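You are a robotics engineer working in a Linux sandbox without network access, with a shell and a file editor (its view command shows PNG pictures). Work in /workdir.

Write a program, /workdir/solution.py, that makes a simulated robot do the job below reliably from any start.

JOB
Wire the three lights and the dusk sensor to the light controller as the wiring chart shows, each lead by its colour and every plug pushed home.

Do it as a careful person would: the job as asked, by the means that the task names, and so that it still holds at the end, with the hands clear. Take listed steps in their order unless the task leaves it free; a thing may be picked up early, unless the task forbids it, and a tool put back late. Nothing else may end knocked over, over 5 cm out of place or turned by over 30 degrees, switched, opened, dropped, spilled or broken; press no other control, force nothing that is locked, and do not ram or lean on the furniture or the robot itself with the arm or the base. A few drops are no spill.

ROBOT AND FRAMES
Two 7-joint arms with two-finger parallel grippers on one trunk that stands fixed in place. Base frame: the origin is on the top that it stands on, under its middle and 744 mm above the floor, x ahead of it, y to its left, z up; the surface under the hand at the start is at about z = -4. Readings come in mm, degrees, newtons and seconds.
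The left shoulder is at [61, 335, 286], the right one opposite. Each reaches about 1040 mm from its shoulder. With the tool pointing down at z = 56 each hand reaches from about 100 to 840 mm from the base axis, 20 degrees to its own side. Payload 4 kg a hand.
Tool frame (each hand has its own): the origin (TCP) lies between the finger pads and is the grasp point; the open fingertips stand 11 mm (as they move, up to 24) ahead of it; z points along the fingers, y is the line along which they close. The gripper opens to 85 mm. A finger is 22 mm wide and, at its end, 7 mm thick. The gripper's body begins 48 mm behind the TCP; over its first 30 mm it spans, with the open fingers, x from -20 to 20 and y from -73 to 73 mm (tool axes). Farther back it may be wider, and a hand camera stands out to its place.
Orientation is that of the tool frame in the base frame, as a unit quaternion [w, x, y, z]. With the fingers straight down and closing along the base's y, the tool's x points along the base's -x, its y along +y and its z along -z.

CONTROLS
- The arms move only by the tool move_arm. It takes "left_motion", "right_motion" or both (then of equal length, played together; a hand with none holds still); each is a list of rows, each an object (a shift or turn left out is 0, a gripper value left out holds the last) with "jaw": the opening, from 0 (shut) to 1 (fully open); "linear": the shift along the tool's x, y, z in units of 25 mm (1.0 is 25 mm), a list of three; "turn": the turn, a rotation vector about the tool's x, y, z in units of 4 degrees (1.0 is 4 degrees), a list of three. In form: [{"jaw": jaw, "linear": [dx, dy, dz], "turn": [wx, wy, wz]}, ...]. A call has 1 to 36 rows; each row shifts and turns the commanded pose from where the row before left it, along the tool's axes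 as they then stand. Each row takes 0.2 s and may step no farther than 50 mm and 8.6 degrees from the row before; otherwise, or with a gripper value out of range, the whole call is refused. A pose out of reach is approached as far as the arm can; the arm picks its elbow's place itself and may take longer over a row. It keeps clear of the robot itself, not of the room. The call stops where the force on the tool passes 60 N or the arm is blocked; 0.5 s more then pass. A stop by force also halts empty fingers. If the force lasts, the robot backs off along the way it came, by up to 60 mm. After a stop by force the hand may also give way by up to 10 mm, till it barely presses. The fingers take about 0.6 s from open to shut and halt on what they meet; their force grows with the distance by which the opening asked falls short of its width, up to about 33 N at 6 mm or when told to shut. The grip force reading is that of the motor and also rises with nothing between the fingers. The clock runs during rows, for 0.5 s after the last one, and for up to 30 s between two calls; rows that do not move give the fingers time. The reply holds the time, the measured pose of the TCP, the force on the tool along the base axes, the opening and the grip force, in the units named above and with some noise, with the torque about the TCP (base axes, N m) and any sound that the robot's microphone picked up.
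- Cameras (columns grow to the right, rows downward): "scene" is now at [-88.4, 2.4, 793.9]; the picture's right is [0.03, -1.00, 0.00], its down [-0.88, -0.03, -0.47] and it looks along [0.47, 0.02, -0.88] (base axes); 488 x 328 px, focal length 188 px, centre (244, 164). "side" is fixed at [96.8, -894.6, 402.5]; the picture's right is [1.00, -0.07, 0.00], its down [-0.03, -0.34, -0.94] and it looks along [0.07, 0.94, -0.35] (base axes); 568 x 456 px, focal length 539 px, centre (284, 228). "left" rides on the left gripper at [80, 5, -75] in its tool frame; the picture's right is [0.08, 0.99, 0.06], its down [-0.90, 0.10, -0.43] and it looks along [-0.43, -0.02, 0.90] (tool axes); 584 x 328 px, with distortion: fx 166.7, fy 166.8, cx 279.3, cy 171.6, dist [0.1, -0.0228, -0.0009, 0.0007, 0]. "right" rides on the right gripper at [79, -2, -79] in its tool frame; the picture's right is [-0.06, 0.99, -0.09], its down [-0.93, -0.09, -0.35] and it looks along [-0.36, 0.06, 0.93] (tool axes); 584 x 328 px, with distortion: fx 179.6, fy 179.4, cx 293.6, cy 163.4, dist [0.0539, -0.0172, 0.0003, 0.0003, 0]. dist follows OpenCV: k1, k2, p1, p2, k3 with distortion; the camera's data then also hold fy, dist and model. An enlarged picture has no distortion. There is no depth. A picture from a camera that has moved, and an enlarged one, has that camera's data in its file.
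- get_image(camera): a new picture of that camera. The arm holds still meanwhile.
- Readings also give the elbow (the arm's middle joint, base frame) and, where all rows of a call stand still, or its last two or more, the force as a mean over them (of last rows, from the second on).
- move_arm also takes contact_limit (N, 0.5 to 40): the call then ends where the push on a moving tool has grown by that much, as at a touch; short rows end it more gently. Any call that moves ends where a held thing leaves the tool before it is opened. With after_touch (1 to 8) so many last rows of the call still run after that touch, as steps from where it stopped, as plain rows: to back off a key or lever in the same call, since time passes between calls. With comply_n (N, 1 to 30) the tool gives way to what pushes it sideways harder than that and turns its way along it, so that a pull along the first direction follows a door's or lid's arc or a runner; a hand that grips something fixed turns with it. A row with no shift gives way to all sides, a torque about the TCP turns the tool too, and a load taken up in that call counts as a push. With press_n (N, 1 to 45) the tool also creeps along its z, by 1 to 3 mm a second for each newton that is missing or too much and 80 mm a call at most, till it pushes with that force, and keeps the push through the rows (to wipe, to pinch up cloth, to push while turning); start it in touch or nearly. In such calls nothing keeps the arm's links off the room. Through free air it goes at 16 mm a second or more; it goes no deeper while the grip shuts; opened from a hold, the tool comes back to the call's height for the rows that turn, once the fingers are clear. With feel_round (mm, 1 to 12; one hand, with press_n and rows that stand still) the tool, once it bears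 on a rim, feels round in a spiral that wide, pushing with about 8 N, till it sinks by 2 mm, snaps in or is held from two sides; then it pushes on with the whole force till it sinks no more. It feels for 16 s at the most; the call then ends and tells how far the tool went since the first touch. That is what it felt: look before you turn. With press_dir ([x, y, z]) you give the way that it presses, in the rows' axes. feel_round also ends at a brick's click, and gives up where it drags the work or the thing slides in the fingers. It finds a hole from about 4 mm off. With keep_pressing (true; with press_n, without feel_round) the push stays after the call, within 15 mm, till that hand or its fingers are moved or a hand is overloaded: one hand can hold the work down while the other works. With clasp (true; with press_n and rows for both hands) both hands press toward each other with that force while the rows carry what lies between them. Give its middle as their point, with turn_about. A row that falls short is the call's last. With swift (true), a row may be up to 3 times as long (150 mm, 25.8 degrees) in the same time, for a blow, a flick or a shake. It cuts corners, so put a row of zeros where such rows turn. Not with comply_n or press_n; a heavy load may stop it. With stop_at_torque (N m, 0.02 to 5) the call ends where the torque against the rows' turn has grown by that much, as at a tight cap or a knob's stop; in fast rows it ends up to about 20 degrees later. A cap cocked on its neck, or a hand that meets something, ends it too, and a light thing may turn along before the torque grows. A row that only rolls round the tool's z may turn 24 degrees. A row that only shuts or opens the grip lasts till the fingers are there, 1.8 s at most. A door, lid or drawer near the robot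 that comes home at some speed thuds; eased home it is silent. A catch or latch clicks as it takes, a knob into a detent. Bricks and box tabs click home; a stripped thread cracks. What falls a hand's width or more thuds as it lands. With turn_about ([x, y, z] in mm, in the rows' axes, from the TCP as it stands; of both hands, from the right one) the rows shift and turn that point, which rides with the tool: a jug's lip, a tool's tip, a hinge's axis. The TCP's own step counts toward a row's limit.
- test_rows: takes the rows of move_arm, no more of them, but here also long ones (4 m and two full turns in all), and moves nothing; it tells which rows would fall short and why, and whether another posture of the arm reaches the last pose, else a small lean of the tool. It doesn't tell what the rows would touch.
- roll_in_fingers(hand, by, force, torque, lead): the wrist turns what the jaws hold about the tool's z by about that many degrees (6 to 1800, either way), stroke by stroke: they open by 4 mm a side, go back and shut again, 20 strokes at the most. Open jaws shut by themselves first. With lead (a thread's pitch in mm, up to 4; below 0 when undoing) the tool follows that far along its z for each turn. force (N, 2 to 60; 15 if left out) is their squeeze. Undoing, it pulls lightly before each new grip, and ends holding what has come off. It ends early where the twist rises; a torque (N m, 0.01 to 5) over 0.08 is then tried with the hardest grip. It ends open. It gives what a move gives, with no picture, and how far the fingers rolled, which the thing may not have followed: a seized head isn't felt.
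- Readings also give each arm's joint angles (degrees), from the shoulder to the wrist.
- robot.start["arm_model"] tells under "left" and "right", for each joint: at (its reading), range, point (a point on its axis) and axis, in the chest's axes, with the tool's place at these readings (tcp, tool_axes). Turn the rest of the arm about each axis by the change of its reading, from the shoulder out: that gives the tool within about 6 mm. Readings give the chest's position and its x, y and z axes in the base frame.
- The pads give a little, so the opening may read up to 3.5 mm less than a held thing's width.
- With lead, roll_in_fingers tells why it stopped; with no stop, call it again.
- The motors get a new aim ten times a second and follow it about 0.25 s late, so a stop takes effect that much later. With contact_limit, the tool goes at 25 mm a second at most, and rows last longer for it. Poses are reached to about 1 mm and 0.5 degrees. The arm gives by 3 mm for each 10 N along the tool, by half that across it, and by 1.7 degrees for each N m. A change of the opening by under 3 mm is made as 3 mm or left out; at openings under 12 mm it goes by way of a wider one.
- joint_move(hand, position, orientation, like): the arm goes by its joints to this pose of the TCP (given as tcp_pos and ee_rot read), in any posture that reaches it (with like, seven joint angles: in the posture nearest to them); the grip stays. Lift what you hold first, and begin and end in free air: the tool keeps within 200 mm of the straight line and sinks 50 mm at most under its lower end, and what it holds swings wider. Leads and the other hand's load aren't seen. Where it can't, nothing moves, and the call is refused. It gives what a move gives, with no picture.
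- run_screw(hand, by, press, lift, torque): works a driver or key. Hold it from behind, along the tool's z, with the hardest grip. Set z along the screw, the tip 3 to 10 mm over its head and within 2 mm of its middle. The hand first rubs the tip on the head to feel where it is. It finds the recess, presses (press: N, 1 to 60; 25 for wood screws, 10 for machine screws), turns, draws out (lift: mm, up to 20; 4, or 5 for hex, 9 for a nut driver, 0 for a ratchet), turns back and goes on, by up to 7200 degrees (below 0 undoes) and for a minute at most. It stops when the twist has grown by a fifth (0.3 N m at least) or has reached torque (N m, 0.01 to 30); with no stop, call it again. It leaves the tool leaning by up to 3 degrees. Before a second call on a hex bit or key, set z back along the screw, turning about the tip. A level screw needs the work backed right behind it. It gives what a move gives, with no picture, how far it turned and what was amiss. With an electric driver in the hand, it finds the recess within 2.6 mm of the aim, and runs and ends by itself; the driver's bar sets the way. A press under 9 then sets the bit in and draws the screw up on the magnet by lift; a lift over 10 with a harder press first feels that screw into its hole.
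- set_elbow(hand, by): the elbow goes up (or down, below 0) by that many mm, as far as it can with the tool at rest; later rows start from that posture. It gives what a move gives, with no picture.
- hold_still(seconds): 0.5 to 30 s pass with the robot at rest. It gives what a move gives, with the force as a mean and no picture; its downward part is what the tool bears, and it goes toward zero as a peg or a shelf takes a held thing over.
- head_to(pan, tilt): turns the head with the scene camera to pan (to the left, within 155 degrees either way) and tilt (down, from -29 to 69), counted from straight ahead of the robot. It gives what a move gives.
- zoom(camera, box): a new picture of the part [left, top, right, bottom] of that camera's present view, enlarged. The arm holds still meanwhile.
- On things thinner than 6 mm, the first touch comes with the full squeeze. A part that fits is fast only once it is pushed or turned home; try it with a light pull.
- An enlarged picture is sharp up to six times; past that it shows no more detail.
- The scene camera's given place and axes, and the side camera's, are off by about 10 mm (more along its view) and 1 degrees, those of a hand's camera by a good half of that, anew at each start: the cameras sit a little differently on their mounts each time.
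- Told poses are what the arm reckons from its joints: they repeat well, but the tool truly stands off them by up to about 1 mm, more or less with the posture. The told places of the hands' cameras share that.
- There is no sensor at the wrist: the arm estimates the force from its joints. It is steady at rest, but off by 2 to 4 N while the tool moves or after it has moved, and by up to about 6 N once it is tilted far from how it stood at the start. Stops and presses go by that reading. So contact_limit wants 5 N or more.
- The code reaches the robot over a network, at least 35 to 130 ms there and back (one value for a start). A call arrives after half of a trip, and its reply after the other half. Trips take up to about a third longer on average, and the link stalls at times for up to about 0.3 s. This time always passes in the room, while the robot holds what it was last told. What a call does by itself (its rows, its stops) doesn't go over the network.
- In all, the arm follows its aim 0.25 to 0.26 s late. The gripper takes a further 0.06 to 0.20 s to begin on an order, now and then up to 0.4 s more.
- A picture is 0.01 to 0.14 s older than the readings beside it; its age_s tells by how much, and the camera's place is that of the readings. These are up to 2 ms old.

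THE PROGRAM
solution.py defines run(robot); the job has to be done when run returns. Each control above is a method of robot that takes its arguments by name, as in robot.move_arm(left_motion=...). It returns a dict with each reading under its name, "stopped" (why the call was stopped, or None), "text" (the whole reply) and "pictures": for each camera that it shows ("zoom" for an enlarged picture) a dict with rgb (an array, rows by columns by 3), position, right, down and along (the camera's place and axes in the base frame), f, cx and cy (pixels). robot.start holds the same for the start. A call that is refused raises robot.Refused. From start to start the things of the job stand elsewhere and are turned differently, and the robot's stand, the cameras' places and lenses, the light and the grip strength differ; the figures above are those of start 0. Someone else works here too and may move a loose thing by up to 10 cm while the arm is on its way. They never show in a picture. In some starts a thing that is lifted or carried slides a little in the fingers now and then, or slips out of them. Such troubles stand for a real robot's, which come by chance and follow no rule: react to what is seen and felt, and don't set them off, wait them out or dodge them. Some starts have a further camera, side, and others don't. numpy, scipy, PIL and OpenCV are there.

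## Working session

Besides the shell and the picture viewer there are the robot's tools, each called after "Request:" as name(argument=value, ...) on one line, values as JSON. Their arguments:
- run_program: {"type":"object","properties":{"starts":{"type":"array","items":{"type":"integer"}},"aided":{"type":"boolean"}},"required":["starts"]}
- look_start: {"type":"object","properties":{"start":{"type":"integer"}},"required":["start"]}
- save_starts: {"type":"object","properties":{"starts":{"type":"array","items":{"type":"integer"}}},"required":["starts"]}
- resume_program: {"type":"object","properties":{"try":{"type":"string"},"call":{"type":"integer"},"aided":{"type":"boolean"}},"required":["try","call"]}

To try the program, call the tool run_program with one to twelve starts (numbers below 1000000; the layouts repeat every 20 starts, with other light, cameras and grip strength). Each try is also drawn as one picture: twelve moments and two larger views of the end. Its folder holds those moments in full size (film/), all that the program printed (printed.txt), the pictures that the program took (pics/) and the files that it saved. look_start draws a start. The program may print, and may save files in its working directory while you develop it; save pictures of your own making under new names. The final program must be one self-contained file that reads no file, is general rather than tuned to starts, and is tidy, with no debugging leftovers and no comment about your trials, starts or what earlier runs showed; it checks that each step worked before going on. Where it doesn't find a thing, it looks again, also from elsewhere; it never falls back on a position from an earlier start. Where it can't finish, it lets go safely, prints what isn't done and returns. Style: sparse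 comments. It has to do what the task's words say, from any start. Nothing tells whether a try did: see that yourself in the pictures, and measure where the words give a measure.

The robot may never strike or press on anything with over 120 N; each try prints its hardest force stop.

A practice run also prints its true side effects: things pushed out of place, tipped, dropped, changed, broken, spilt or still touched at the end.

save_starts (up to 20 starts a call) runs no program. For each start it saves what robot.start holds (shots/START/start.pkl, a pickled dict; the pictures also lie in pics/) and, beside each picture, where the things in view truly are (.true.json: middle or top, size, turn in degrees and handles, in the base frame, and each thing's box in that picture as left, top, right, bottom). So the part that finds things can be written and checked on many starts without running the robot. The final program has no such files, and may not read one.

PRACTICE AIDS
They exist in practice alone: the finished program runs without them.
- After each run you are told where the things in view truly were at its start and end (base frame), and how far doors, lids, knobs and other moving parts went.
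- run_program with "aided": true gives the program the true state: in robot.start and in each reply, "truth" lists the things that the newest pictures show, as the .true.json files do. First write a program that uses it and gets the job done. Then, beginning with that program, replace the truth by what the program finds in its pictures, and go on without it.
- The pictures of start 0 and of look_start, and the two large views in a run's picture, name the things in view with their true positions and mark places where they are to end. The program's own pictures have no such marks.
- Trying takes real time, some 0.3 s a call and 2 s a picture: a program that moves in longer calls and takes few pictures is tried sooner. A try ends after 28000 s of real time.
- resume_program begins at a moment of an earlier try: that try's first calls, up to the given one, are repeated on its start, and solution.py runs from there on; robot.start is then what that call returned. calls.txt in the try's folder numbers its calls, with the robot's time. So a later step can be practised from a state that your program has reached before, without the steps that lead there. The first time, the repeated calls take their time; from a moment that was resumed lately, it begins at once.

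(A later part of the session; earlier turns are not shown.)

```bash
cd /workdir && cat src/i_plans.py src/h_site.py dev/dbg.py dev/sub.py dev/log.sh
```

```text
# ---------------------------------------------------------------- planning moves

@dataclass
class End:
    """A loose end of a lead, with its plug if that was seen and the cord's run from it."""
    colour: str
    socket: str
    partner: str
    plug: Plug
    run: np.ndarray
    wrapped: float


@dataclass
class Move:
    """Tool poses and postures, from hovering over a thing to the end of its way; grip is the tool in the thing's frame."""
    arm: Arm
    grip: tuple
    poses: list
    cost: float
    postures: np.ndarray
    plug: Plug = None

    @property
    def spot(self):
        return compose(self.poses[1], inverse(self.grip))[0]


def grip_on(thickness, tilt, flip, lean=0):
    """A grip from above, tilted back and leaning aside, with the fingers' lowest corner just over the table."""
    R = spin(X, lean) @ spin(Y, -tilt) @ DOWN @ spin(Z, flip)
    corner = np.abs(R[2, :2]) @ [11, thickness / 2 + 11]
    return (1.6 + corner - thickness / 2) * Z - finger_reach(thickness) * R[:, 2], R


def hovering(pose):
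    """The pose drawn back so that the hand's camera sees past the fingers."""
    return pose[0] + pose[1] @ [-25, 0, -90], pose[1]


def sweep(keys, grip, step):
    """Tool poses that take a held thing through keys of place, yaw and roll."""
    keys = np.array(keys)
    counts = np.maximum(length(np.diff(keys[:, :3], axis=0)), 3 * length(np.diff(keys[:, 3:], axis=0))) // step + 2
    states = np.vstack([keys[:1]] + [np.linspace(a, b, int(count))[1:] for a, b, count in zip(keys, keys[1:], counts)])
    return compose((states[:, :3], spin(Z, states[:, 3]) @ spin(X, states[:, 4])), grip)


class Planner:
    """Works out moves that both keep clear of everything and suit one of the arms."""

    def __init__(self, site):
        self.site, self.rig = site, site.rig
        self.random = np.random.default_rng(0)
        self.litter, self.shunned = [], []

    def avoid(self, plugs):
        self.litter = [(plug.middle, plug.turn.T, plug.width * np.array([1.2, 0.5, 0.5]) - 4) for plug in plugs]

    def setbacks(self, point):
        """How many moves that began about here have failed."""
        return sum(length(point - spot) < 20 for spot in self.shunned)

    def clearance(self, p, R):
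        room = self.rig.room
        return self.rig.hand_clearance(p, R, 28, Space(room.balls, room.boxes + self.litter)).min()

    def fetching(self, keys, grip, whim=0):
        """The move that takes a thing through the keys and leaves it, or None."""
        ends = sweep(keys[:1], grip, 15), sweep(keys[-1:], grip, 15)
        parts = *ends, *map(hovering, ends), sweep(keys, grip, 15)
        arms = [arm for arm in self.rig.arms.values() if all(arm.kin.spans(*part) for part in parts)]
        if not arms or any(self.clearance(*part) < 3 for part in parts):
            return None
        poses = list(zip(*sweep(keys, grip, 46)))
        poses = [hovering(poses[0]), *poses, hovering(poses[-1])]
        move = min((Move(arm, grip, poses, *arm.thread(poses)) for arm in arms), key=lambda move: move.cost + whim * self.random.random())
        return move if move.cost < 130 + whim else None

    def touching(self, table):
        """A move down to a bare spot of the table."""
        spots = self.site.bench.at(*np.mgrid[-260:-50:20, -300:301:20]).reshape(-1, 3)
        bare = np.minimum(table.elbow_room(None, spots), table.read(ndimage.distance_transform_edt(table.seen), spots))
        bare = np.min([bare] + [length(spots - plug.middle) - 20 for plug in table.plugs], 0)
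        for spot, yaw in itertools.product(sorted(spots[bare > 24], key=lambda spot: length(spot - self.site.bench.at(-130))), (0, 90, 270)):
            if move := self.fetching([[*spot + 8 * Z, heading(self.site.bench.inward) + yaw, 0]], grip_on(0, 0, 0)):
                return move
        raise Trouble('no bare spot of the table is in reach')

    def crossings(self, arm, start, end, grip, room, anchor):
        """Yields keys from one to another that stay in front of the fittings, off the stand and within the cord's reach."""
        bench = self.site.bench
        lane = -50 - min(length((end - start)[:2]) / 5, 40)
        for spread in np.minimum(np.linspace(0, 4, 160), 1):
            shares = np.sort(np.clip([[0.25], [0.75]] + spread * self.random.normal(0, [0.25, 0.7, 0.7], (2, 3)), 0, 1), 0)
            vias = start + shares[:, [0, 0, 0, 1, 2]] * (end - start)
            vias[:, :3] -= np.maximum(bench.local(vias[:, :3])[:, :1] - lane, 0) * bench.inward
            vias += spread * self.random.normal(0, [35, 35, 0, 10, 10], (2, 5))
            vias[:, 2] += 220 * spread * self.random.random() * self.random.uniform(0.3, 1, 2)
            keys = [start, *vias, end]
            p, R = sweep(keys, grip, 15)
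            track = compose((p, R), inverse(grip))[0]
            if (arm.kin.spans(p, R) and bench.local(track)[:, 0].max() < max(bench.local(start[:3])[0] + 1, -25)
                    and (anchor is None or length(track - anchor).max() < max(length(track[0] - anchor) + 5, 420))
                    and self.rig.stand.distance(track * [1, 1, 0] + 80 * Z).min() > 12 and self.clearance(p, R) > room):
                yield keys

    def plugging(self, end, whim):
        """A move that takes a plug to just in front of its socket, or None."""
        plug, socket, partner = end.plug, self.site.sockets[end.socket], self.site.seated.get(end.partner)
        # The plug is turned the way that leaves the cord in an open loop.
        outward = 90 * np.sign(-socket.local(self.site.sockets[end.partner].origin)[1])
        last_yaw = heading(socket.inward)
        first = np.array([*plug.middle, last_yaw + outward + wrap(heading(plug.pin) - last_yaw - outward), 0])
        lifted = first + [0, 0, 45, 0, 0]
        options = []
        for tilt, flip, lean in itertools.product((25, 14, 34, 4), (0, 180), (0, -8, 8)):
            grip = grip_on(plug.width, tilt, flip, lean)
            rise = sweep([first, lifted], grip, 46)
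            below = min(self.clearance(*rise), self.clearance(*hovering(rise)))
            arms = [arm for arm in self.rig.arms.values() if below > 2 and arm.kin.spans(*rise) and arm.kin.spans(*hovering(rise))]
            for roll in range(-60, 61, 15) if arms else ():
                seat, gate = (np.array([*socket.at(-back), last_yaw, roll - lean]) for back in (plug.width, 1.6 * plug.width + 9))
                over = gate + [*spin(socket.inward, roll) @ (32 * Z), 0, 0]
                entry = sweep([over, gate, seat, over], grip, 20)
                room = min(below, self.clearance(*entry))
                penalty = abs(tilt - 25) + flip / 6 + 0.6 * abs(roll) + 5 * abs(lean) + 12 * max(5 - room, 0)
                options += [(penalty + whim * self.random.random(), arm, grip, room, [over, gate, seat])
                            for arm in arms if room > 0.5 and arm.kin.spans(*entry)]
        best, tries = None, 0
        for penalty, arm, grip, room, entry in sorted(options, key=lambda option: option[0]):
            if tries > 16 or best and best.cost < penalty + 25 + 10 * tries:
                break
            if all(np.isfinite(arm.thread(list(zip(*sweep(keys, grip, 46))))[0]) for keys in (entry, [first, lifted])):
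                tries += 1
                for keys in itertools.islice(self.crossings(arm, lifted, entry[0], grip, min(room - 0.1, 8), partner and partner.tail), 3):
                    poses = list(zip(*sweep([first, *keys, *entry[1:]], grip, 46)))
                    poses.insert(0, hovering(poses[0]))
                    cost, postures = arm.thread(poses)
                    if cost + penalty < (best.cost if best else np.inf):
                        best = Move(arm, grip, poses[:-1], cost + penalty, postures[:-1], plug)
                        break
        return best

    def holds(self, end, table):
        """Places along a lead where it can be taken, each with its worth and with the plug there, if any."""
        run, arc = end.run, arc_lengths(end.run)
        free = ndimage.minimum_filter1d(table.elbow_room(end.colour, run), 9)
        free = np.min([free] + [length(run - plug.middle) - 32 for plug in table.plugs], 0)
        plain = ndimage.maximum_filter1d(table.distance([end.colour], run), 7) < 4
        last = arc[-1] - 150 * (end.partner in self.site.seated)
        holds = [(k, free[k], None) for k in np.flatnonzero(plain & (free > 8) & (arc < last))[::4]]
        holds += [(k, table.elbow_room(end.colour, run[k]) - 10, plug)
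                  for k in (0, len(run) - 1) for plug in table.plugs if length(plug.middle - run[k]) < 8]
        return [(k, 5 * min(room, 18) - 0.15 * arc[k] - 150 * self.setbacks(run[k]), plug)
                for k, room, plug in holds if arc[k] >= 1.1 * end.wrapped]

    def pulls(self, end, k, table, whim):
        """Ways to draw a lead from a place on it: worth, goal, swing, and where the plug then lies and points."""
        run, arc = end.run, arc_lengths(end.run)
        along = unit(np.gradient(run, axis=0) * [1, 1, 0])
        choices = range(-120, 121, 30) if k else range(0, 360, 30), (60, 110, 170, 240, 320), (0,) if k else (0, -40, 40, -80, 80)
        turn, far, swing = np.array(list(itertools.product(*choices))).T
        goals = run[k] + far[:, None] * apply(spin(Z, turn), along[k])
        # The plug follows the cord's run until the cord is straight.
        bend = max(k - 25, 0)
        gain, behind = length(goals - run[bend]) - (arc[k] - arc[bend]), unit((run[bend] - goals) * [1, 1, 0])
        reached, following = np.minimum(np.searchsorted(arc, gain), len(run) - 1), (gain < arc[bend])[:, None]
        places = np.where(following, run[reached], goals + arc[k] * behind)
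        if k:
            swing = np.clip(wrap(heading(-behind.T) - heading(along[k])), -70, 70)
        yaws = heading(np.where(following, -along[reached], behind).T) if k else heading(-along[0]) + swing
        worth = (np.where(gain < 1.2 * end.wrapped, 0.5 * (gain - 1.2 * end.wrapped) - 200, self.openness(places))
                 + 1.5 * np.minimum(table.elbow_room(end.colour, places), 40) - 0.15 * far - 0.3 * np.abs(swing)
                 - 0.1 * length(places - self.site.sockets[end.socket].at(-130)) + whim * self.random.random(len(far)))
        inward, left, _ = self.site.bench.local(goals).T
        allowed = (inward < -65) & (inward > -330) & (np.abs(left) < 480) & (gain > 35)
        if end.partner in self.site.seated:
            allowed &= length(goals - run[-1]) < max(arc[-1], 480) - arc[k] - 50
        return zip(*[part[allowed] for part in (worth, goals, swing, places, yaws)])

    def drawing(self, end, table, width, whim):
        """A move that takes the lead by its cord or by a plug and leaves this end easy to plug in, or None."""
        options = [(worth + gain, k, handle, *pull) for k, worth, handle in self.holds(end, table) for gain, *pull in self.pulls(end, k, table, whim)]
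        best, top, sequels, grips, tries = None, -np.inf, {}, {}, Counter()
        for worth, k, handle, goal, swing, place, yaw in sorted(options, key=lambda option: -option[0]):
            if worth < top + 45:
                break
            cell = tuple(np.round([*place[:2] / 50, yaw / 30]))
            if cell not in sequels and len(sequels) < 50:
                plug = Plug(end.colour, np.append(place[:2], self.rig.table + width / 2), spin(Z, yaw), width)
                sequel = self.plugging(replace(end, plug=plug), 0)
                sequels[cell] = min(sequel.cost, 200) if sequel else 260
            worth -= 0.6 * sequels.get(cell, 260)
            if worth > top and tries[k] < 14:
                tries[k] += 1
                first = np.array([*end.run[k], heading(handle.pin if handle else np.gradient(end.run, axis=0)[k]), 0])
                keys = [first, first + [0, 0, 28, 0, 0], *[[*goal + up * Z, first[3] + swing, 0] for up in (28, 12)]]
                if k not in grips:
                    grips[k] = self.grips_at(first, handle)
                if move := next(filter(None, (self.fetching(keys, grip, whim) for grip in grips[k])), None):
                    best, top = replace(move, plug=handle), worth
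                    dbg_note = ('draw', end.colour, end.socket, 'at', int(arc_lengths(end.run)[k]), 'P' if handle else 'C', self.site.bench.local(end.run[k])[:2].round(), '>', self.site.bench.local(goal)[:2].round(), 'swing', int(swing), 'worth', int(worth), 'to', self.site.bench.local(place)[:2].round(), 'then', int(sequels.get(cell, 260)), dbg_move(move), len(sequels))
        dbg(*dbg_note) if best else 0
        return best

    def openness(self, places):
        """How free and how well seen places on the table are; zero at best."""
        rig = self.rig
        lacks = [140 - rig.stand.distance(places + 80 * Z), 1.6 * (self.site.bench.local(places)[:, 0] + 100),
                 0.15 * (320 - cdist(places, rig.posts[:2]).min(1)), 30 * rig.space(*HANDS).hides(rig.head.position, places)]
        return -np.maximum(lacks, 0).sum(0)

    def grips_at(self, key, plug):
        """A few grips by which an arm can lift a plug, or the cord, from a place."""
        shapes = itertools.product(*([(0, 15, -15, 30), (0, 180), (0, -8, 8, -16, 16, -24, 24)] if plug else [(0,), (0, 180), (0, -6, 6)]))
        grips = []
        for shape in sorted(shapes, key=lambda shape: abs(shape[0]) + 2 * abs(shape[2])):
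            grip = grip_on(plug.width if plug else 6, *shape)
            rise = sweep([key, key + [0, 0, 28, 0, 0]], grip, 46)
            if len(grips) < 4 and abs(shape[0]) + 2 * abs(shape[2]) < 50 and self.clearance(*rise) >= 3:
                if any(np.isfinite(arm.thread(list(zip(*rise)))[0]) for arm in self.rig.arms.values()):
                    grips.append(grip)
        return grips
# ---------------------------------------------------------------- getting to know the bench

def attempt(step, *arguments):
    """Runs a step that may fail, and tells whether it worked."""
    try:
        step(*arguments)
    except Trouble as trouble:
        print(trouble)
        return False
    return True


class Site:
    """Finds the controller, the chart and the sockets."""

    def __init__(self, rig):
        self.rig = rig
        self.bench = self.chart = None
        self.sightings, self.sockets, self.surveyed = [], {}, False
        self.seated = {}

    def survey(self):
        rig = self.rig
        if not attempt(self.find_controller):
            for arm in rig.arms.values():
                arm.slide(arm.foot + 310 * unit((arm.pose[0] - arm.foot) * [1, 1, 0]) + 520 * Z)
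            rig.turn_head(300 * X)
            self.find_controller()
        self.furnish()
        for arm in rig.arms.values():
            attempt(arm.park)
        if not any(attempt(self.read_chart, left) for left in (0, 200, -200)):
            raise Trouble('the chart was not read')
        rig.turn_head(self.bench.at(-100))
        self.find_sockets()

    def find_controller(self):
        rig = self.rig
        for share in itertools.product((0.5, 0.35, 0.65), repeat=2):
            strips = controller_strips(rig.enlarge('scene', share * rig.head.size, 2.8))
            if strips:
                strips = controller_strips(rig.enlarge('scene', rig.head.project(strips[0][1]), 3))
            dbg('strips', strips[:1])
            if strips and strips[0][0] < 1.3:
                _, middle, along = strips[0]
                inward = np.cross(Z, along) * np.sign(np.cross(Z, along) @ middle)
                self.bench = Frame(middle * [1, 1, 0] - 42 * inward + rig.table * Z, inward)
                return
        raise Trouble('the controller is not in view')

    def furnish(self):
        """Sets up what the arms keep clear of: the fittings, the zone behind them and the walls."""
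        bench = self.bench
        boxes = [bench.box((start, 500), (-700, 700), (0, top)) for start, top in [(115, 130), (160, 210), (230, 310), (375, 2000)]]
        boxes += [bench.box((-900, 500), (645, 800), (0, 2000)), bench.box((-900, -720), (-1200, 800), (0, 2000))]
        if self.surveyed:
            boxes.append(bench.box((0, 100), (-120, 120), (0, bench.local(self.sockets['A'].origin)[2] + 45)))
            for name, (top, *lamp) in SHAPES.items():
                socket = self.sockets[name]
                _, left, up = bench.local(socket.origin)
                boxes += [socket.box((0, 82), (-40, 40), (-up, top)), socket.box(*lamp), bench.box((-22, 0), (left - 12, left + 12), (0, 6))]
            boxes += [self.sockets[name].box((-65, 0), (-11, 11), (-11, 11)) for name in self.seated]
        else:
            boxes += [bench.box((-30, 115), span, (0, top)) for span, top in [((-440, -140), 215), ((-140, 140), 100), ((140, 440), 215)]]
        self.rig.room = Space(self.rig.stand.balls, self.rig.stand.boxes + boxes)

    def read_chart(self, left):
        rig = self.rig
        rig.turn_head(self.bench.at(200, left, 100))
        wide = rig.look('scene', self.bench.corners((200, 330), (-380, 300), (60, 290)))
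        bands = green_bands(wide, 250, 5)
        if not bands:
            raise Trouble('the chart is not in view')
        title = Frame(bands[0][1], self.bench.inward)
        half = bands[0][3] / 2 + 30
        self.chart = read_chart(rig.look('scene', title.at([30, 30, -130, -130], [-half, half] * 2, [30, 30, -230, -230])), title.inward)
        print('chart:', self.chart)

    def sight(self, camera, left, names):
        front = Frame(self.bench.at(0, left, 40), self.bench.inward)
        view = self.rig.look(camera, front.corners((-15, 15), (-120, 120), (-25, 50)))
        seen = sight_sockets(self.rig.true(view), front, 145, names)
        dbg('sight', camera, left, [name for name, _ in seen])
        if seen:
            self.sightings += [Sighting(name, view, hole) for name, hole in seen]
            self.rig.errors, front, holes, self.sightings = adjust(self.sightings, self.bench)
            self.sockets = {name: Frame(hole, front.inward) for name, hole in holes.items()}
            middle = front.local(holes['A'] / 2 + holes['D'] / 2)[1] if {'A', 'D'} <= set(holes) else 0
            self.bench = Frame(front.at(0, middle), front.inward)
            self.furnish()

    def visit(self, arm, left, names, bearing, distance):
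        points, outward = self.bench.at(-32, left + np.array([-60, 0, 60]), 70), -self.bench.inward
        arm.view_from(points, points[1] + distance * spin(Z, bearing) @ unit(Z + outward), outward)
        self.sight(arm.hand, left, names)

    def sure(self):
        """Whether each socket was seen twice and each hand's camera has seen enough to be set right."""
        names, cameras = [s.name for s in self.sightings], [s.view.camera for s in self.sightings]
        return min(map(names.count, LETTERS + DEVICES)) >= 2 and min(map(cameras.count, HANDS)) >= 6

    def find_sockets(self):
        stations = [(260, DEVICES), (0, LETTERS), (-260, DEVICES)]
        for station in stations:
            self.sight('scene', *station)
        for bearing, (side, hand) in itertools.product((25, -10, 45), zip((1, -1), HANDS)):
            if self.sure():
                break
            arm = self.rig.arms[hand]
            for k, turn, distance in [(0, -side, 240), (1, 0, 320), (1, side, 180), (1, -side, 145), (2, -side, 210)]:
                attempt(self.visit, arm, *stations[::side][k], turn * bearing, distance)
            attempt(arm.park)
        if len(self.sockets) < 8:
            raise Trouble('not all sockets were found')
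        self.surveyed = True
        self.furnish()
        dbg_sockets(self)
import pickle as _pickle, time as _time
np.set_printoptions(precision=1, suppress=True, linewidth=200)
_N = [0]
_T0 = _time.time()
def dbg(*a):
    print(f'[{_time.time()-_T0:.0f}]', *[np.round(x, 2) if isinstance(x, (float, np.floating)) else x for x in a], flush=True)
def dbg_image(name, image):
    _N[0] += 1
    image = np.clip(np.asarray(image, float), 0, 255).astype('u1')
    cv2.imwrite(f'd{_N[0]:03d}_{name}.jpg', image[..., ::-1] if image.ndim == 3 else image)
def dbg_save(name, *things):
    _N[0] += 1
    def plain(t):
        if isinstance(t, (list, tuple)): return [plain(x) for x in t]
        if isinstance(t, dict): return {k: plain(x) for k, x in t.items()}
        if hasattr(t, '__dataclass_fields__'):
            d = {k: plain(getattr(t, k)) for k in t.__dataclass_fields__}
            if 'rgb' in d: d['rgb'] = np.clip(d['rgb'], 0, 255).astype('u1')
            return {'_cls': type(t).__name__, **d}
        return t
    _pickle.dump(plain(things), open(f'd{_CALLS[0]:04d}_{_N[0]:03d}_{name}.pkl', 'wb'))
_CALLS = [0]
_SIM = [0.0]
_TRUTH = {}
def dbg(*a):
    print(f'[{_CALLS[0]} {_SIM[0]:.0f}s]', *[np.round(x, 2) if isinstance(x, (float, np.floating)) else x for x in a], flush=True)
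def dbg_call(control, arguments, reply):
    _CALLS[0] += 1
    _SIM[0] = reply.get('time', _SIM[0])
    if reply.get('truth'): _TRUTH['now'] = reply['truth']
    extra = [l for l in reply['text'].split('\n') if l and not l.startswith(('time', 'left_', 'right_', 'chest', 'head', 'left joints', 'right joints'))]
    if control not in ('zoom', 'get_image') and (extra or reply['stopped']): dbg('  >', control, reply['stopped'], extra)
def dbg_hop(arm, q, p):
    if np.abs(arm.q - q).max() > 8 or length(arm.pose[0] - p) > 2: dbg('  hop off', arm.hand, q, arm.q, arm.pose[0] - p)
def dbg_marks(image, points, lines=()):
    image = np.ascontiguousarray(np.clip(image, 0, 255).astype('u1'))
    for p in points: cv2.circle(image, tuple(np.round(p).astype(int).tolist()), 16, (255, 0, 255), 1)
    for l in lines: cv2.polylines(image, [np.round(l).astype('i4')], False, (0, 255, 0), 1)
    return image
def dbg_image(name, image):
    _N[0] += 1
    image = np.clip(np.asarray(image, float), 0, 255).astype('u1')
    cv2.imwrite(f'd{_CALLS[0]:04d}_{_N[0]:03d}_{name}.jpg', image[..., ::-1] if image.ndim == 3 else image)
def dbg_sockets(site):
    dbg('bench', site.bench.origin, heading(site.bench.inward), site.rig.errors)
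    dbg({name: (site.bench.local(s.origin)[1:], ''.join(g.view.camera[0] for g in site.sightings if g.name == name)) for name, s in site.sockets.items()})
if '_f' not in globals():
    import builtins as _b
    def print(*a, flush=True):
        with open('log.txt', 'a') as f: _b.print(*a, file=f)
def dbg_found(plug, view):
    _TRUTH.setdefault('found', []).append((plug, filling(view, plug)))
def dbg_ease(arm, pose, q):
    drift = 0 if q is None else np.abs(arm.q - q).max()
    if drift > 22 or length(arm.pose[0] - pose[0]) > 3 or length(arm.force) > 8:
        dbg('  ease', arm.hand, 'off', arm.pose[0] - pose[0], angle_between(arm.pose[1], pose[1]), 'F', arm.force, 'q', arm.q, 'plan', q)
def dbg_true(plug):
    T = [t for t in _TRUTH.get('now') or [] if t['name'] == plug.colour + ' plug']
    if not T: return None
    t = min(T, key=lambda t: length(plug.middle - t['centre']))
    return plug.turn.T @ (plug.middle - t['centre']), round(t['size'][2] / 3.3, 1), t.get('tilt'), int(round(np.degrees(np.arccos(plug.pin[2]))))
def dbg_plug(name, view, plug, guess=None):
    im = np.ascontiguousarray(np.clip(view.rgb, 0, 255).astype('u1'))
    eye = (plug.turn.T @ (view.position - plug.middle) / plug.width)[None]
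    for outline in (body_outline, boot_outline):
        pts, _, w = outline(eye)
        for uv in view.project(plug.middle + pts[0][w[0] > 0] * plug.width @ plug.turn.T):
            cv2.circle(im, tuple(np.clip(uv, -99, 9999).round().astype(int).tolist()), 2, (0, 255, 0), -1)
    dbg_image(name, im)
    rel = () if guess is None else (guess.turn.T @ (plug.middle - guess.middle), Rotation.from_matrix(guess.turn.T @ plug.turn).as_rotvec(degrees=True))
    dbg(' ', name, plug.colour, 'score', plug.score, 'fill', filling(view, plug), 'w', plug.width, *rel, 'true', dbg_true(plug))
    dbg_save(name, view, plug, guess)
def dbg_state(job, table, ends):
    rig, site = job.rig, job.site
    dbg_map(table, table.plugs, [e.run for e in ends])
    dbg('ends', [(e.colour, e.socket, site.bench.local(e.run[0])[:2].round().tolist(), e.plug and round(float(e.plug.score), 2), int(e.wrapped)) for e in ends])
def dbg_map(m, plugs=(), routes=(), name='map'):
    im = np.ascontiguousarray(np.clip(m.rgb, 0, 255).astype('u1'))
    im[~m.seen] = (70, 40, 70)
    im[m.cords['white']] = (160, 255, 255)
    for r in routes: cv2.polylines(im, [m.pixel(r).astype('i4')], False, (0, 120, 0), 1)
    for p in plugs:
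        c = p.middle + np.array([[1, .5, 0], [1.6, 0, 0], [1, -.5, 0], [-1, -.5, 0], [-1, .5, 0]]) * p.width @ p.turn.T
        cv2.polylines(im, [m.pixel(c).astype('i4')], True, (255, 0, 255), 1)
        cv2.putText(im, f'{p.colour[0]}{p.score:.2f}', tuple((m.pixel(p.middle) + [-15, 28]).tolist()), 0, 0.5, (0, 0, 0), 1)
    dbg_image(name, im)
def dbg_move(m):
    if not m: return '-'
    R = m.grip[1]; roll = compose(m.poses[-1], inverse(m.grip))[1]
    return f"{m.arm.hand[0]} t{np.degrees(np.arcsin(R[0,2])):.0f}{'F' if R[1,1]<0 else ''} l{np.degrees(np.arcsin(R[2,1]*np.sign(R[1,1]))):.0f} r{np.degrees(np.arcsin(roll[2,1])):.0f} c{m.cost:.0f} n{len(m.poses)} h{max(p[2] for p, _ in m.poses[1:-1]):.0f}"
def dbg_views(job, views, blinds):
    rig, site = job.rig, job.site
    if '_f' in globals(): return
    if 'saved' not in _TRUTH:
        _TRUTH['saved'] = 1
        dbg_save('site', site.bench, site.sockets, rig.errors, views, {k: v for k, v in rig.state.items() if k != 'pictures'},
                 {**rig.robot.start, 'pictures': {k: v for k, v in rig.robot.start['pictures'].items() if k != 'side'}}, _TRUTH.get('now'))
    else:
        dbg_save('views', views, blinds, site.seated, rig.table, {k: v for k, v in rig.state.items() if k != 'pictures'}, rig.head)
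def dbg_end(site):
    import builtins
    site.rig.look('scene', site.bench.corners((-250, 60), (-380, 380), (0, 60)))
    builtins.print('SEATED', len(site.seated), 'calls', _CALLS[0])
def sub(f, a, b, n=1):
    f = f if f.startswith('/') else '/workdir/' + f
    s = open(f).read()
    assert s.count(a) >= 1, (f, a)
    open(f, 'w').write(s.replace(a, b, n))
def between(f,a,b,new):
    s=open(f).read(); i=s.index(a); j=s.index(b,i) if b else len(s); open(f,'w').write(s[:i]+new+s[j:])
A,B,C,D,E,F,G,H,I,J=sorted(__import__('glob').glob('/workdir/src/*.py'))
#!/bin/bash
# compact view of a try's log
grep -v -e ' words ' -e 'None \[.stops so far[^]]*\]' -e ' sight ' -e ' strips ' -e '^chart' -e "{'A'" -e '   push ' -e '> move_arm stopped.*force on the tool changed' -e '   hover .*score \(0.[89]\|1\)' -e '   held .*score \(0.[89]\|1\)' -e '   grip ' -e ' try .* draw [lr]' -e 'heard: snap' -e ' ends ' -e ' bench ' -e '   rank ' -e '   hole 0.[6-9]' -e ' resync ' -e ' is in ' -e '   seat .*score \(0.[6-9]\|1\)' /workdir/runs/$1/log.txt | cut -c1-${2:-170}
```

```bash
cd /workdir && cat src/g_arm.py src/f_space.py; cat dev/t13.py
```

```text
# ---------------------------------------------------------------- moving and looking

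def pose_between(start, end, share):
    turn = Rotation.from_matrix(start[1].T @ end[1]).as_rotvec()
    return start[0] + share * (end[0] - start[0]), start[1] @ Rotation.from_rotvec(share * turn).as_matrix()


def angle_between(R0, R1):
    return np.degrees(Rotation.from_matrix(R0.T @ R1).magnitude())


def joint_line(start, end):
    return np.linspace(start, end, 3 + int(np.abs(end - start).max() / 3))


class Rig:
    """The robot, its latest readings and what is known of the room."""

    def __init__(self, robot):
        self.robot, self.state = robot, robot.start
        self.errors = {camera: np.zeros(6) for camera in CAMERAS}
        self.head = View.of('scene', robot.start['pictures']['scene'])
        self.arms = {hand: Arm(self, hand) for hand in HANDS}
        self.posts = np.array([arm.foot for arm in self.arms.values()] + [np.zeros(3)])
        self.stand = robot_stand(self.posts[:2])
        self.room = self.stand
        self.table = -4.0
        self.heard = ''

    def call(self, control, **arguments):
        try:
            reply = getattr(self.robot, control)(**arguments)
        except self.robot.Refused as refusal:
            raise Refusal(f'{control} was refused: {refusal}') from None
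        if 'left_tcp_pos' in reply:
            self.state = reply
        self.heard += ''.join(line for line in reply['text'].splitlines() if 'heard' in line)
        dbg_call(control, arguments, reply)
        return reply

    def space(self, *hands):
        """The room with the named arms standing in it."""
        return self.room.plus(*[self.arms[hand].balls() for hand in hands])

    def hand_clearance(self, p, R, gap, space):
        balls = hand_balls(p, R, gap)
        bulky = balls[..., 3] > 10
        return np.minimum(space.clearance(balls), np.where(bulky, balls[..., 2] - balls[..., 3] - self.table - 12, 99).min(-1))

    def true(self, view):
        return view.corrected(self.errors[view.camera])

    def eye(self, camera):
        """The camera as it stands now, without a new picture."""
        return self.true(self.arms[camera].camera.moved(*self.arms[camera].pose) if camera in HANDS else self.head)

    def enlarge(self, camera, middle, times):
        size = self.eye(camera).size
        half = size / np.clip(times, 1.1, 6) / 2
        middle = np.clip(middle, half, size - half)
        reply = self.call('zoom', camera=camera, box=np.append(middle - half, middle + half).round(2).tolist())
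        return View.of(camera, reply['pictures']['zoom'])

    def look(self, camera, points):
        """A picture, with the camera's data as told, that is enlarged to just hold the points."""
        eye = self.eye(camera)
        pixels = eye.project(points)
        return self.enlarge(camera, (pixels.min(0) + pixels.max(0)) / 2, (eye.size / np.ptp(pixels, axis=0)).min())

    def tiles(self, camera, pixels, times):
        """Overlapping enlarged pictures that cover the pixels."""
        size = self.eye(camera).size
        step = 0.85 * size / times
        pixels = pixels[((pixels > 0) & (pixels < size)).all(1)]
        views = []
        while len(pixels):
            band = pixels[pixels[:, 1] <= pixels[:, 1].min() + step[1]]
            corner = band.min(0)
            views.append(self.enlarge(camera, corner + step / 2, times))
            pixels = pixels[(pixels > corner + step).any(1)]
        return views

    def turn_head(self, target):
        ray = unit(target - self.head.position)
        self.call('head_to', pan=float(heading(ray)), tilt=float(min(np.degrees(np.arcsin(-ray[2])), 68.5)))
        self.head = View.of('scene', self.call('get_image', camera='scene')['pictures']['scene'])


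class Arm:
    """Plans and makes one arm's moves."""

    def __init__(self, rig, hand):
        self.rig, self.hand = rig, hand
        self.other = HANDS[1 - HANDS.index(hand)]
        self.kin = Kinematics(rig.state['arm_model'][hand], np.array(rig.state['chest position']))
        self.foot = self.kin.points[0] * [1, 1, 0]
        self.trail = []
        self.aim = self.pose
        self.camera = View.of(hand, rig.state['pictures'][hand]).moved(*inverse(self.pose))

    def reading(self, name):
        return np.array(self.rig.state[f'{self.hand}_{name}'], float)

    @property
    def q(self):
        return self.reading('joint angles')

    @property
    def gap(self):
        return float(self.reading('finger_gap'))

    @property
    def force(self):
        return self.reading('contact_force')

    @property
    def pose(self):
        return self.reading('tcp_pos'), Rotation.from_quat(np.roll(self.reading('ee_rot'), -1)).as_matrix()

    def balls(self):
        return np.vstack([*link_balls(self.kin.chain(self.q)[0]), hand_balls(*self.pose, self.gap)])

    def blinds(self):
        """What may stand in the way of this hand's camera."""
        p, R = self.pose
        fingers = gripper_balls(self.gap)
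        return self.rig.space(self.other).plus(np.column_stack([p + fingers[:, :3] @ R.T, fingers[:, 3] + 4]),
                                               *link_balls(self.kin.chain(self.q)[0]))

    def link_clearance(self, q, hand, space):
        """The links' distance from obstacles, from the table and from the balls of their own hand."""
        upper, fore = link_balls(self.kin.chain(q)[0])
        links = np.concatenate([upper[..., 3:, :], fore], -2)
        upper, hand = upper[..., None, :], hand[..., None, :, :]
        folded = (length(upper[..., :3] - hand[..., :3]) - upper[..., 3] - hand[..., 3]).min((-2, -1))
        return np.min([space.clearance(links), (links[..., 2] - links[..., 3]).min(-1) - 40, folded], 0)

    def leeway(self, q, space):
        """The room that postures have when they are passed through at speed."""
        hand = hand_balls(*self.kin.pose(q), self.gap)
        height = (hand[..., 2] - hand[..., 3]).min(-1) - self.rig.table - 50
        return np.min([space.clearance(hand), self.link_clearance(q, hand, space), height], 0)

    def strain(self, q):
        """How awkward postures are: near a limit, with a straight wrist, twisted, or with the elbow low."""
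        bends = np.abs(np.moveaxis(q, -1, 0))
        excess = [2 * (20 - self.kin.slack(q)), 2 * (22 - bends[5]), 1.5 * (bends[2] - 75), 0.7 * (bends[4] - 110)]
        return np.maximum(excess, 0).sum(0) + (710 - self.kin.chain(q)[0][..., 3, 2]) ** 2 / 1600

    def thread(self, poses):
        """Cost and postures of the easiest way through close poses without a jump."""
        space = self.rig.space(self.other)
        cost, ways = np.zeros(1), self.q[None, None]
        for k, pose in enumerate(poses):
            q = self.kin.postures(*pose, 4, 7)
            jump = cdist(q, ways[:, -1], 'chebyshev')
            total = cost + (np.where(jump < 32, jump ** 2 / 150, np.inf) if k else jump / 15)
            q, total = (part[np.isfinite(total.min(1))] for part in (q, total))
            if not len(q) or (room := self.link_clearance(q, hand_balls(*pose, 30), space)).max() <= 4:
                return np.inf, None
            cost = (total.min(1) + 2 * (self.strain(q) + 2 * np.maximum(35 - room, 0)) / len(poses))[room > 4]
            ways = np.concatenate([ways[total.argmin(1)], q[:, None]], 1)[room > 4]
        return cost.min(), ways[cost.argmin(), 1:]

    def above(self, q):
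        """Postures that raise the tool step by step from a posture."""
        p, R = self.kin.pose(q)
        steps = [q]
        for rise in (50, 110, 180, 260, 340):
            options = self.kin.postures(p + rise * Z, R)
            if len(options):
                steps.append(options[np.argmin(length(options - steps[-1]) + self.strain(options))])
        return np.array(steps)[1:]

    def route(self, goal):
        """Postures from here to the goal whose straight joins are free."""
        space, start = self.rig.space(self.other), self.q

        def passable(a, b):
            line = joint_line(a, b)
            from_ends = np.minimum(np.abs(line - start).max(1), np.abs(line - goal).max(1))
            return (self.leeway(line, space) > np.minimum(2 * from_ends - 8, 12))[from_ends > 1].all()

        if passable(start, goal):
            return [goal]
        random = np.random.default_rng(0)
        vias = start + random.choice([0, 0.25, 0.5, 0.75, 1], (300, 1)) * (goal - start)
        vias[:, [1, 3]] = random.uniform([-25, 45], [35, 125], (300, 2))
        vias += random.normal(0, 1, vias.shape) * random.uniform(0, 40, (300, 1)) * [1, 0, 1, 0, 1, 1, 1]
        vias = np.vstack([*self.trail[-8:], self.above(start), self.above(goal), vias[self.kin.slack(vias) > 8]])
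        nodes = np.vstack([start, goal, vias[self.leeway(vias, space) > 14][:140]])
        places = self.kin.pose(nodes)[0]
        cost = cdist(nodes, nodes, 'chebyshev') + 0.3 * cdist(nodes, nodes) + 0.1 * cdist(places, places) + 20
        sound = set()
        for _ in range(250):
            path = way_back(dijkstra(cost, indices=1, return_predecessors=True)[1], 0)
            if path[-1] != 1:
                break
            for a, b in zip(path, path[1:]):
                if (a, b) not in sound and not passable(nodes[a], nodes[b]):
                    alike = np.outer(*np.exp(-cdist(nodes[[a, b]], nodes) / 60))
                    cost += 30 * (alike + alike.T)
                    cost[a, b] = cost[b, a] = np.inf
                    break
                sound.add((a, b))
            else:
                return list(nodes[path[1:]])
        raise Trouble(f'the {self.hand} arm finds no free way')

    def hop(self, q, pose=None):
        p, R = pose or self.kin.pose(q)
        reply = self.rig.call('joint_move', hand=self.hand, position=p.tolist(), like=q.tolist(),
                              orientation=np.roll(Rotation.from_matrix(R).as_quat(), 1).tolist())
        dbg_hop(self, q, p)
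        self.aim = self.pose if reply['stopped'] else (p, R)
        if reply['stopped']:
            raise Trouble(f'the {self.hand} arm was stopped: {reply["stopped"]}')

    def join(self, start, end, pose=None):
        """Goes straight from one posture to another, in pieces that the robot accepts and does not bend."""
        p = self.kin.pose(joint_line(start, end))[0]
        if len(p) < 8:
            return self.hop(end, pose)
        if length(p - np.linspace(p[0], p[-1], len(p))).max() < 140 and p[:, 2].min() > min(p[0, 2], p[-1, 2]) - 30:
            with suppress(Refusal):
                return self.hop(end, pose)
            dbg('  refused', start, end)
        self.join(start, (start + end) / 2)
        return self.join((start + end) / 2, end, pose)

    def get_clear(self):
        """Slides the hand out of a tight place."""
        space, (p, R) = self.rig.space(self.other), self.pose
        steps = 70 * np.vstack([Z, *[spin(Z, np.arange(0, 360, 45)) @ spin(X, slant) @ Z for slant in (35, 65)]])
        room = np.minimum(self.rig.hand_clearance(np.linspace(p + 0 * steps, p + steps, 8), R, self.gap, space), 40)
        for k in np.argsort(-room.mean(0) - steps[:, 2] / 10):
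            if room[:, k].min() >= min(room[0, k], 5) and self.kin.spans(p + steps[k], R):
                self.slide(p + steps[k], R, contact_limit=12)
                return

    def travel(self, goal, pose=None):
        """Goes through free air to a posture."""
        if np.abs(goal - self.q).max() < 5 and pose is None:
            return
        for _ in range(2):
            if self.leeway(self.q, self.rig.space(self.other)) < 12:
                self.get_clear()
        stops = [self.q] + self.route(goal)
        self.trail += stops
        for start, end in zip(stops, stops[1:-1]):
            self.join(start, end)
        self.join(stops[-2], goal, pose)

    def park(self):
        """Folds the arm up over its own foot, out of the way and out of the head camera's view."""
        signs = self.kin.signs
        shapes = [(swing, -15 * np.cos(np.radians(twist)), twist, 60, 0, 95, 0)
                  for swing in range(-160, 161, 20) for twist in (-60, 0, 60)]
        q = np.array(shapes) * signs
        q[:, [1, 3, 5]] *= signs[3]
        q[:, 6] = np.clip(self.q[6], -120, 120)
        q = q[self.leeway(q, self.rig.space(self.other)) > 15]
        if not len(q):
            raise Trouble(f'the {self.hand} arm has no room to stand back')
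        wanted = self.foot * [1, 1.35, 0] + [230, 0, 0]
        cost = np.abs(q - self.q).max(1) + length((self.kin.pose(q)[0] - wanted)[:, :2]) / 2 + np.abs(q[:, 2]) / 2
        self.travel(q[cost.argmin()])

    def rows(self, rows, **options):
        reply = self.rig.call('move_arm', **{f'{self.hand}_motion': rows}, **options)
        if reply['stopped'] or 'press_n' in options:
            self.aim = self.pose
        return reply['stopped']

    def slide(self, p, R=None, step=20, **options):
        """Moves the tool in a straight line; tells why it stopped early, if it did."""
        start = self.aim
        end = self.aim = p, start[1] if R is None else R
        count = int(np.clip(np.ceil(max(length(p - start[0]) / step, angle_between(start[1], end[1]) / 6)), 1, 36))
        turn = Rotation.from_matrix(start[1].T @ end[1]).as_rotvec(degrees=True) / count / 4
        shift = (p - start[0]) / count / 25
        return self.rows([{'linear': (shift @ pose_between(start, end, k / count)[1]).tolist(), 'turn': turn.tolist()}
                          for k in range(count)], **options)

    def ease(self, pose):
        """Slides to a pose, ready to stop at a touch."""
        if stopped := self.slide(*pose, contact_limit=13):
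            raise Trouble(f'the {self.hand} hand was stopped: {stopped}')
        dbg_ease(self, pose, None)
        if length(self.force) > 17 or length(self.pose[0] - pose[0]) > 12 or angle_between(self.pose[1], pose[1]) > 6:
            self.aim = self.pose
            raise Trouble(f'the {self.hand} hand is held back')

    def gets_through(self, poses):
        """Whether the arm, picking its own postures, is likely to pass these poses freely."""
        q, space = self.q, self.rig.space(self.other)
        for pose in poses:
            options = self.kin.postures(*pose, 2, -30)
            if not len(options) or length(options - q).min() > 55:
                return False
            q = options[length(options - q).argmin()]
            if self.kin.slack(q) < 8 or self.link_clearance(q, hand_balls(*pose, 30), space) < 25:
                return False
        return True

    def follow(self, poses, postures):
        """Carries what the fingers hold through poses, going back to the planned postures where that matters."""
        least = 0.6 * self.gap - 0.8
        for k, (pose, posture) in enumerate(zip(poses, postures)):
            self.ease(pose)
            if self.gap < least:
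                raise Trouble('the lead slipped out of the fingers')
            if 16 < np.abs(self.q - posture).max() < 70 and not self.gets_through(poses[k + 1:]):
                dbg('  resync', self.q, posture)
                with suppress(Refusal):
                    self.hop(posture, pose)

    def open_to(self, gap):
        if abs(gap - self.gap) > 2:
            self.rows([{'jaw': float(gap / 85)}, {}])

    def view_from(self, points, wanted, facing):
        """Brings the hand's camera near the wanted place, with points of a surface in plain sight."""
        target = points.mean(0)
        space, distance = self.rig.space(self.other), length(wanted - target)
        random = np.random.default_rng(0)
        places = wanted + random.normal(0, distance / 3, (150, 3)) * np.linspace(0, 1, 150)[:, None]
        places = places[(unit(places - target) @ facing > 0.4) & (length(places - target) > 125)]
        sight = unit([-0.14, 0, 1])
        in_tool = np.array([np.cross(Y, sight), Y, sight])
        options = []
        for place in sorted(places, key=lambda place: length(place - wanted)):
            if len(options) > 40:
                break
            if space.hides(place, points).any():
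                continue
            ahead = unit(target - place)
            side = unit(np.cross(ahead, [0.01, 0, 1]))
            turns = spin(ahead, np.arange(0, 360, 30)) @ np.array([np.cross(side, ahead), side, ahead]).T @ in_tool
            for R in turns:
                p = place - R @ self.camera.position
                q = self.kin.postures(p, R, 10, 8) if self.rig.hand_clearance(p, R, self.gap, space) > 15 else []
                if len(q) and len(q := q[(self.leeway(q, space) > 18) & (self.strain(q) < 40)]):
                    cost = (np.abs(q - self.q).max(1) / 2 + 2 * self.strain(q) + 200 * length(place - wanted) / distance
                            - 2 * np.minimum(self.leeway(q, self.rig.stand), 50))
                    options.append((cost.min(), q[cost.argmin()]))
        for _, q in sorted(options, key=lambda option: option[0])[:3]:
            try:
                return self.travel(q)
            except Trouble as trouble:
                print(trouble)
        raise Trouble(f'the {self.hand} hand finds no place to look from')


# ---------------------------------------------------------------- the robot's body and the room

class Kinematics:
    """One arm, reduced to its upright pose, where the joint axes run z, y, z, y, z, y, z."""

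    def __init__(self, model, chest):
        self.limits = np.array(model['range'], float)
        self.points = np.array(model['point'] + [model['tcp']], float) + chest
        self.axes = unit(model['axis'])
        self.tool = np.array(model['tool_axes'], float).T
        points, turns = self.chain(-np.array(model['at']))
        self.signs = np.sign(apply(turns, self.axes).sum(1))
        self.axes = np.eye(3)[[2, 1, 2, 1, 2, 1, 2]] * self.signs[:, None]
        self.points, self.tool = points, turns[6] @ self.tool

    def chain(self, q):
        """Joint points, ending with the TCP, and each link's rotation."""
        q = np.asarray(q, float)
        R = np.eye(3)
        points, turns = [np.broadcast_to(self.points[0], q.shape[:-1] + (3,))], []
        for j in range(7):
            R = R @ spin(self.axes[j], q[..., j])
            turns.append(R)
            points.append(points[-1] + R @ (self.points[j + 1] - self.points[j]))
        return np.stack(points, -2), np.stack(turns, -3)

    def pose(self, q):
        points, turns = self.chain(q)
        return points[..., 7, :], turns[..., 6, :, :] @ self.tool

    def postures(self, p, R, step=6, margin=4):
        """All joint vectors that reach a pose, sampled along the first joint."""
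        P = self.points
        upper, fore = P[3, 2] - P[1, 2], P[5, 2] - P[3, 2]
        offset = P[5, 1] - P[2, 1]
        turn = R @ self.tool.T
        wrist = p - turn @ (P[7] - P[5])
        t1 = np.repeat(np.arange(-174., 175, step), 2)
        w = apply(spin([0, 0, 1], -t1), wrist - P[0]) - [0, P[2, 1] - P[0, 1], P[1, 2] - P[0, 2]]
        with np.errstate(invalid='ignore', divide='ignore'):
            t4 = self.signs[3] * np.arccos(((w * w).sum(1) - offset ** 2 - upper ** 2 - fore ** 2) / (2 * upper * fore))
            vx, vz = fore * np.sin(t4), upper + fore * np.cos(t4)
            ux = np.sqrt(vx ** 2 + offset ** 2 - w[:, 1] ** 2) * np.resize([1, -1], len(t1))
        t3 = np.arctan2(w[:, 1], ux) - np.arctan2(offset, vx)
        t2 = np.arctan2(w[:, 0], w[:, 2]) - np.arctan2(ux, vz)
        arm = np.column_stack([t1, np.degrees(t2), np.degrees(t3), np.degrees(t4)])[np.isfinite(ux)]
        M = turn
        for j in range(4):
            M = spin(np.abs(self.axes[j]), -arm[:, j]) @ M
        hand = np.degrees(np.column_stack([np.arctan2(M[:, 1, 2], M[:, 0, 2]), np.arccos(np.clip(M[:, 2, 2], -1, 1)),
                                           np.arctan2(M[:, 2, 1], -M[:, 2, 0])]))
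        flipped = hand * [1, -1, 1] + [180, 0, 180]
        q = wrap(np.vstack([np.hstack([arm, hand]), np.hstack([arm, flipped])]) * self.signs)
        return q[self.slack(q) > margin]

    def spans(self, p, R):
        """Whether the wrist is neither too near the shoulder nor too far from it in all these poses."""
        stretch = length(p - length(self.points[7] - self.points[5]) * R[..., 2] - self.points[1])
        return 290 < stretch.min() and stretch.max() < 718

    def slack(self, q):
        return np.minimum(q - self.limits[:, 0], self.limits[:, 1] - q).min(-1)


def ball_row(start, end, radius, count):
    start, end = np.asarray(start, float)[..., None, :], np.asarray(end, float)[..., None, :]
    centres = start + np.linspace(0, 1, count)[:, None] * (end - start)
    return np.concatenate([centres, np.full(centres.shape[:-1] + (1,), radius)], -1)


def finger_reach(gap):
    return 24 - 13 * (gap / 85) ** 2


def gripper_balls(gap):
    """The gripper in its tool frame, as rows of centre and radius."""
    y = gap / 2
    pad = [(7, 4, 4.5, 4.5), (4.5, 7, 18, 8), (4.5, 7, 32, 8), (4, 17, 51, 15)]
    finger = np.array([(x, y + out, finger_reach(gap) - back, r) for side, out, back, r in pad for x in (-side, side)]
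                      + [(0, 15, -42, 22), (0, 38 + y / 2, -48, 20), (0, 46 + y / 3, -70, 22)])
    return np.vstack([finger, finger * [1, -1, 1, 1], [(0, 0, -88, 39), (0, 0, -120, 46), (-38, 0, -106, 27)]])


def hand_balls(p, R, gap):
    balls = np.vstack([gripper_balls(gap), [(0, 0, -160, 48), (79, 0, -98, 28), (55, 0, -118, 22),
                                            (54, -22, -155, 33), (54, 22, -155, 33)]])
    centres = p[..., None, :] + balls[:, :3] @ np.swapaxes(R, -1, -2)
    return np.concatenate([centres, np.broadcast_to(balls[:, 3:], centres.shape[:-1] + (1,))], -1)


def link_balls(points):
    """The upper arm, and the forearm with the wrist."""
    shoulder, elbow, wrist, flange = (points[..., j, :] for j in (1, 3, 5, 6))
    return (np.concatenate([ball_row(shoulder, elbow, 58, 8), ball_row(elbow, elbow, 72, 1)], -2),
            np.concatenate([ball_row(elbow, wrist, 52, 7), ball_row(wrist, wrist, 64, 1),
                            ball_row(wrist, 0.3 * wrist + 0.7 * flange, 48, 4)], -2))


@dataclass
class Space:
    """Obstacles: balls, and boxes given as middle, axes and half sizes."""
    balls: np.ndarray
    boxes: list

    def plus(self, *balls):
        return Space(np.vstack([self.balls, *balls]), self.boxes)

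    def distance(self, points):
        flat = points.reshape(-1, 3)
        gap = (cdist(flat, self.balls[:, :3]) - self.balls[:, 3]).min(1)
        for middle, axes, half in self.boxes:
            outside = np.maximum(np.abs((flat - middle) @ axes.T) - half, 0)
            gap = np.minimum(gap, np.sqrt((outside * outside) @ np.ones(3)))
        return gap.reshape(points.shape[:-1])

    def clearance(self, balls):
        return (self.distance(balls[..., :3]) - balls[..., 3]).min(-1)

    def hides(self, eye, points):
        rays = points.reshape(-1, 3) - eye
        far, to_ball = length(rays)[:, None], self.balls[:, :3] - eye
        along = (rays / far).astype('f4') @ to_ball.T.astype('f4')
        tangent = np.sqrt(np.maximum(length(to_ball) ** 2 - self.balls[:, 3] ** 2, 0))
        hidden = ((tangent > 0) & (along > tangent) & (along < far + self.balls[:, 3] / 2)).any(1)
        for middle, axes, half in self.boxes:
            start, step = axes @ (eye - middle), rays @ axes.T + 1e-9
            a, b = (-half - start) / step, (half - start) / step
            hidden |= np.maximum(np.minimum(a, b).max(1), 0) < np.minimum(np.maximum(a, b).min(1), 1)
        return hidden.reshape(points.shape[:-1])


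def robot_stand(feet):
    """The camera mast with its head, and the arms' fixed columns."""
    balls = [ball_row([0, 0, 5], [0, 0, 40], 56, 3), ball_row([0, 0, 110], [-135, 0, 700], 28, 24), [[-135, 0, 810, 125]]]
    base = Frame(np.zeros(3), X)
    boxes = [base.box((-109, 79), (-29, 29), (66, 114)), base.box((-700, -110), (-20, 20), (0, 560))]
    for x, y, _ in feet:
        balls += [ball_row([x, y, 10], [x, y, 240], 52, 10), ball_row([x, y, 286], [x, y, 286], 68, 1)]
        boxes.append(base.box((x - 58, x + 58), (y - 58, y + 58), (-9, 3)))
    return Space(np.vstack(balls), boxes)


import sys
a=sys.argv[:]; sys.argv[0]='x'
exec(open('/workdir/dev/t12.py').read())
L=[]
dbg=lambda *a:L.append(a)
for run,w in [('012_start203',15.1),('012_start202',17),('012_start220',14.85)]:
    bench,sockets,*_=unpack(glob.glob(f'runs/{run}/*site.pkl')[0])
    for f in sorted(glob.glob(f'runs/{run}/*held.pkl'))[:9]:
        view,old,guess=unpack(f); guess.width=w
        t=time.time(); plug=measure_plug(view,guess,(0.8,0.8,0.8,3,2,1,0.15)); t=time.time()-t
        name=min(sockets,key=lambda n:length(sockets[n].origin-plug.middle)); s=sockets[name]
        h=hole_near(view,s)
        print(f[-18:-13],name,round(plug.score,2),guess.turn.T@(plug.middle-guess.middle),Rotation.from_matrix(guess.turn.T @ plug.turn).as_rotvec(degrees=True),round(plug.width-guess.width,2),'hole %.2f'%L[-1][1],L[-1][2][1:])
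        dbg_image(f[-18:-13],draw(view,plug,[(s.origin,(255,0,0)),(h,(0,255,0))]))
print(t)
flush(9,.8)
```

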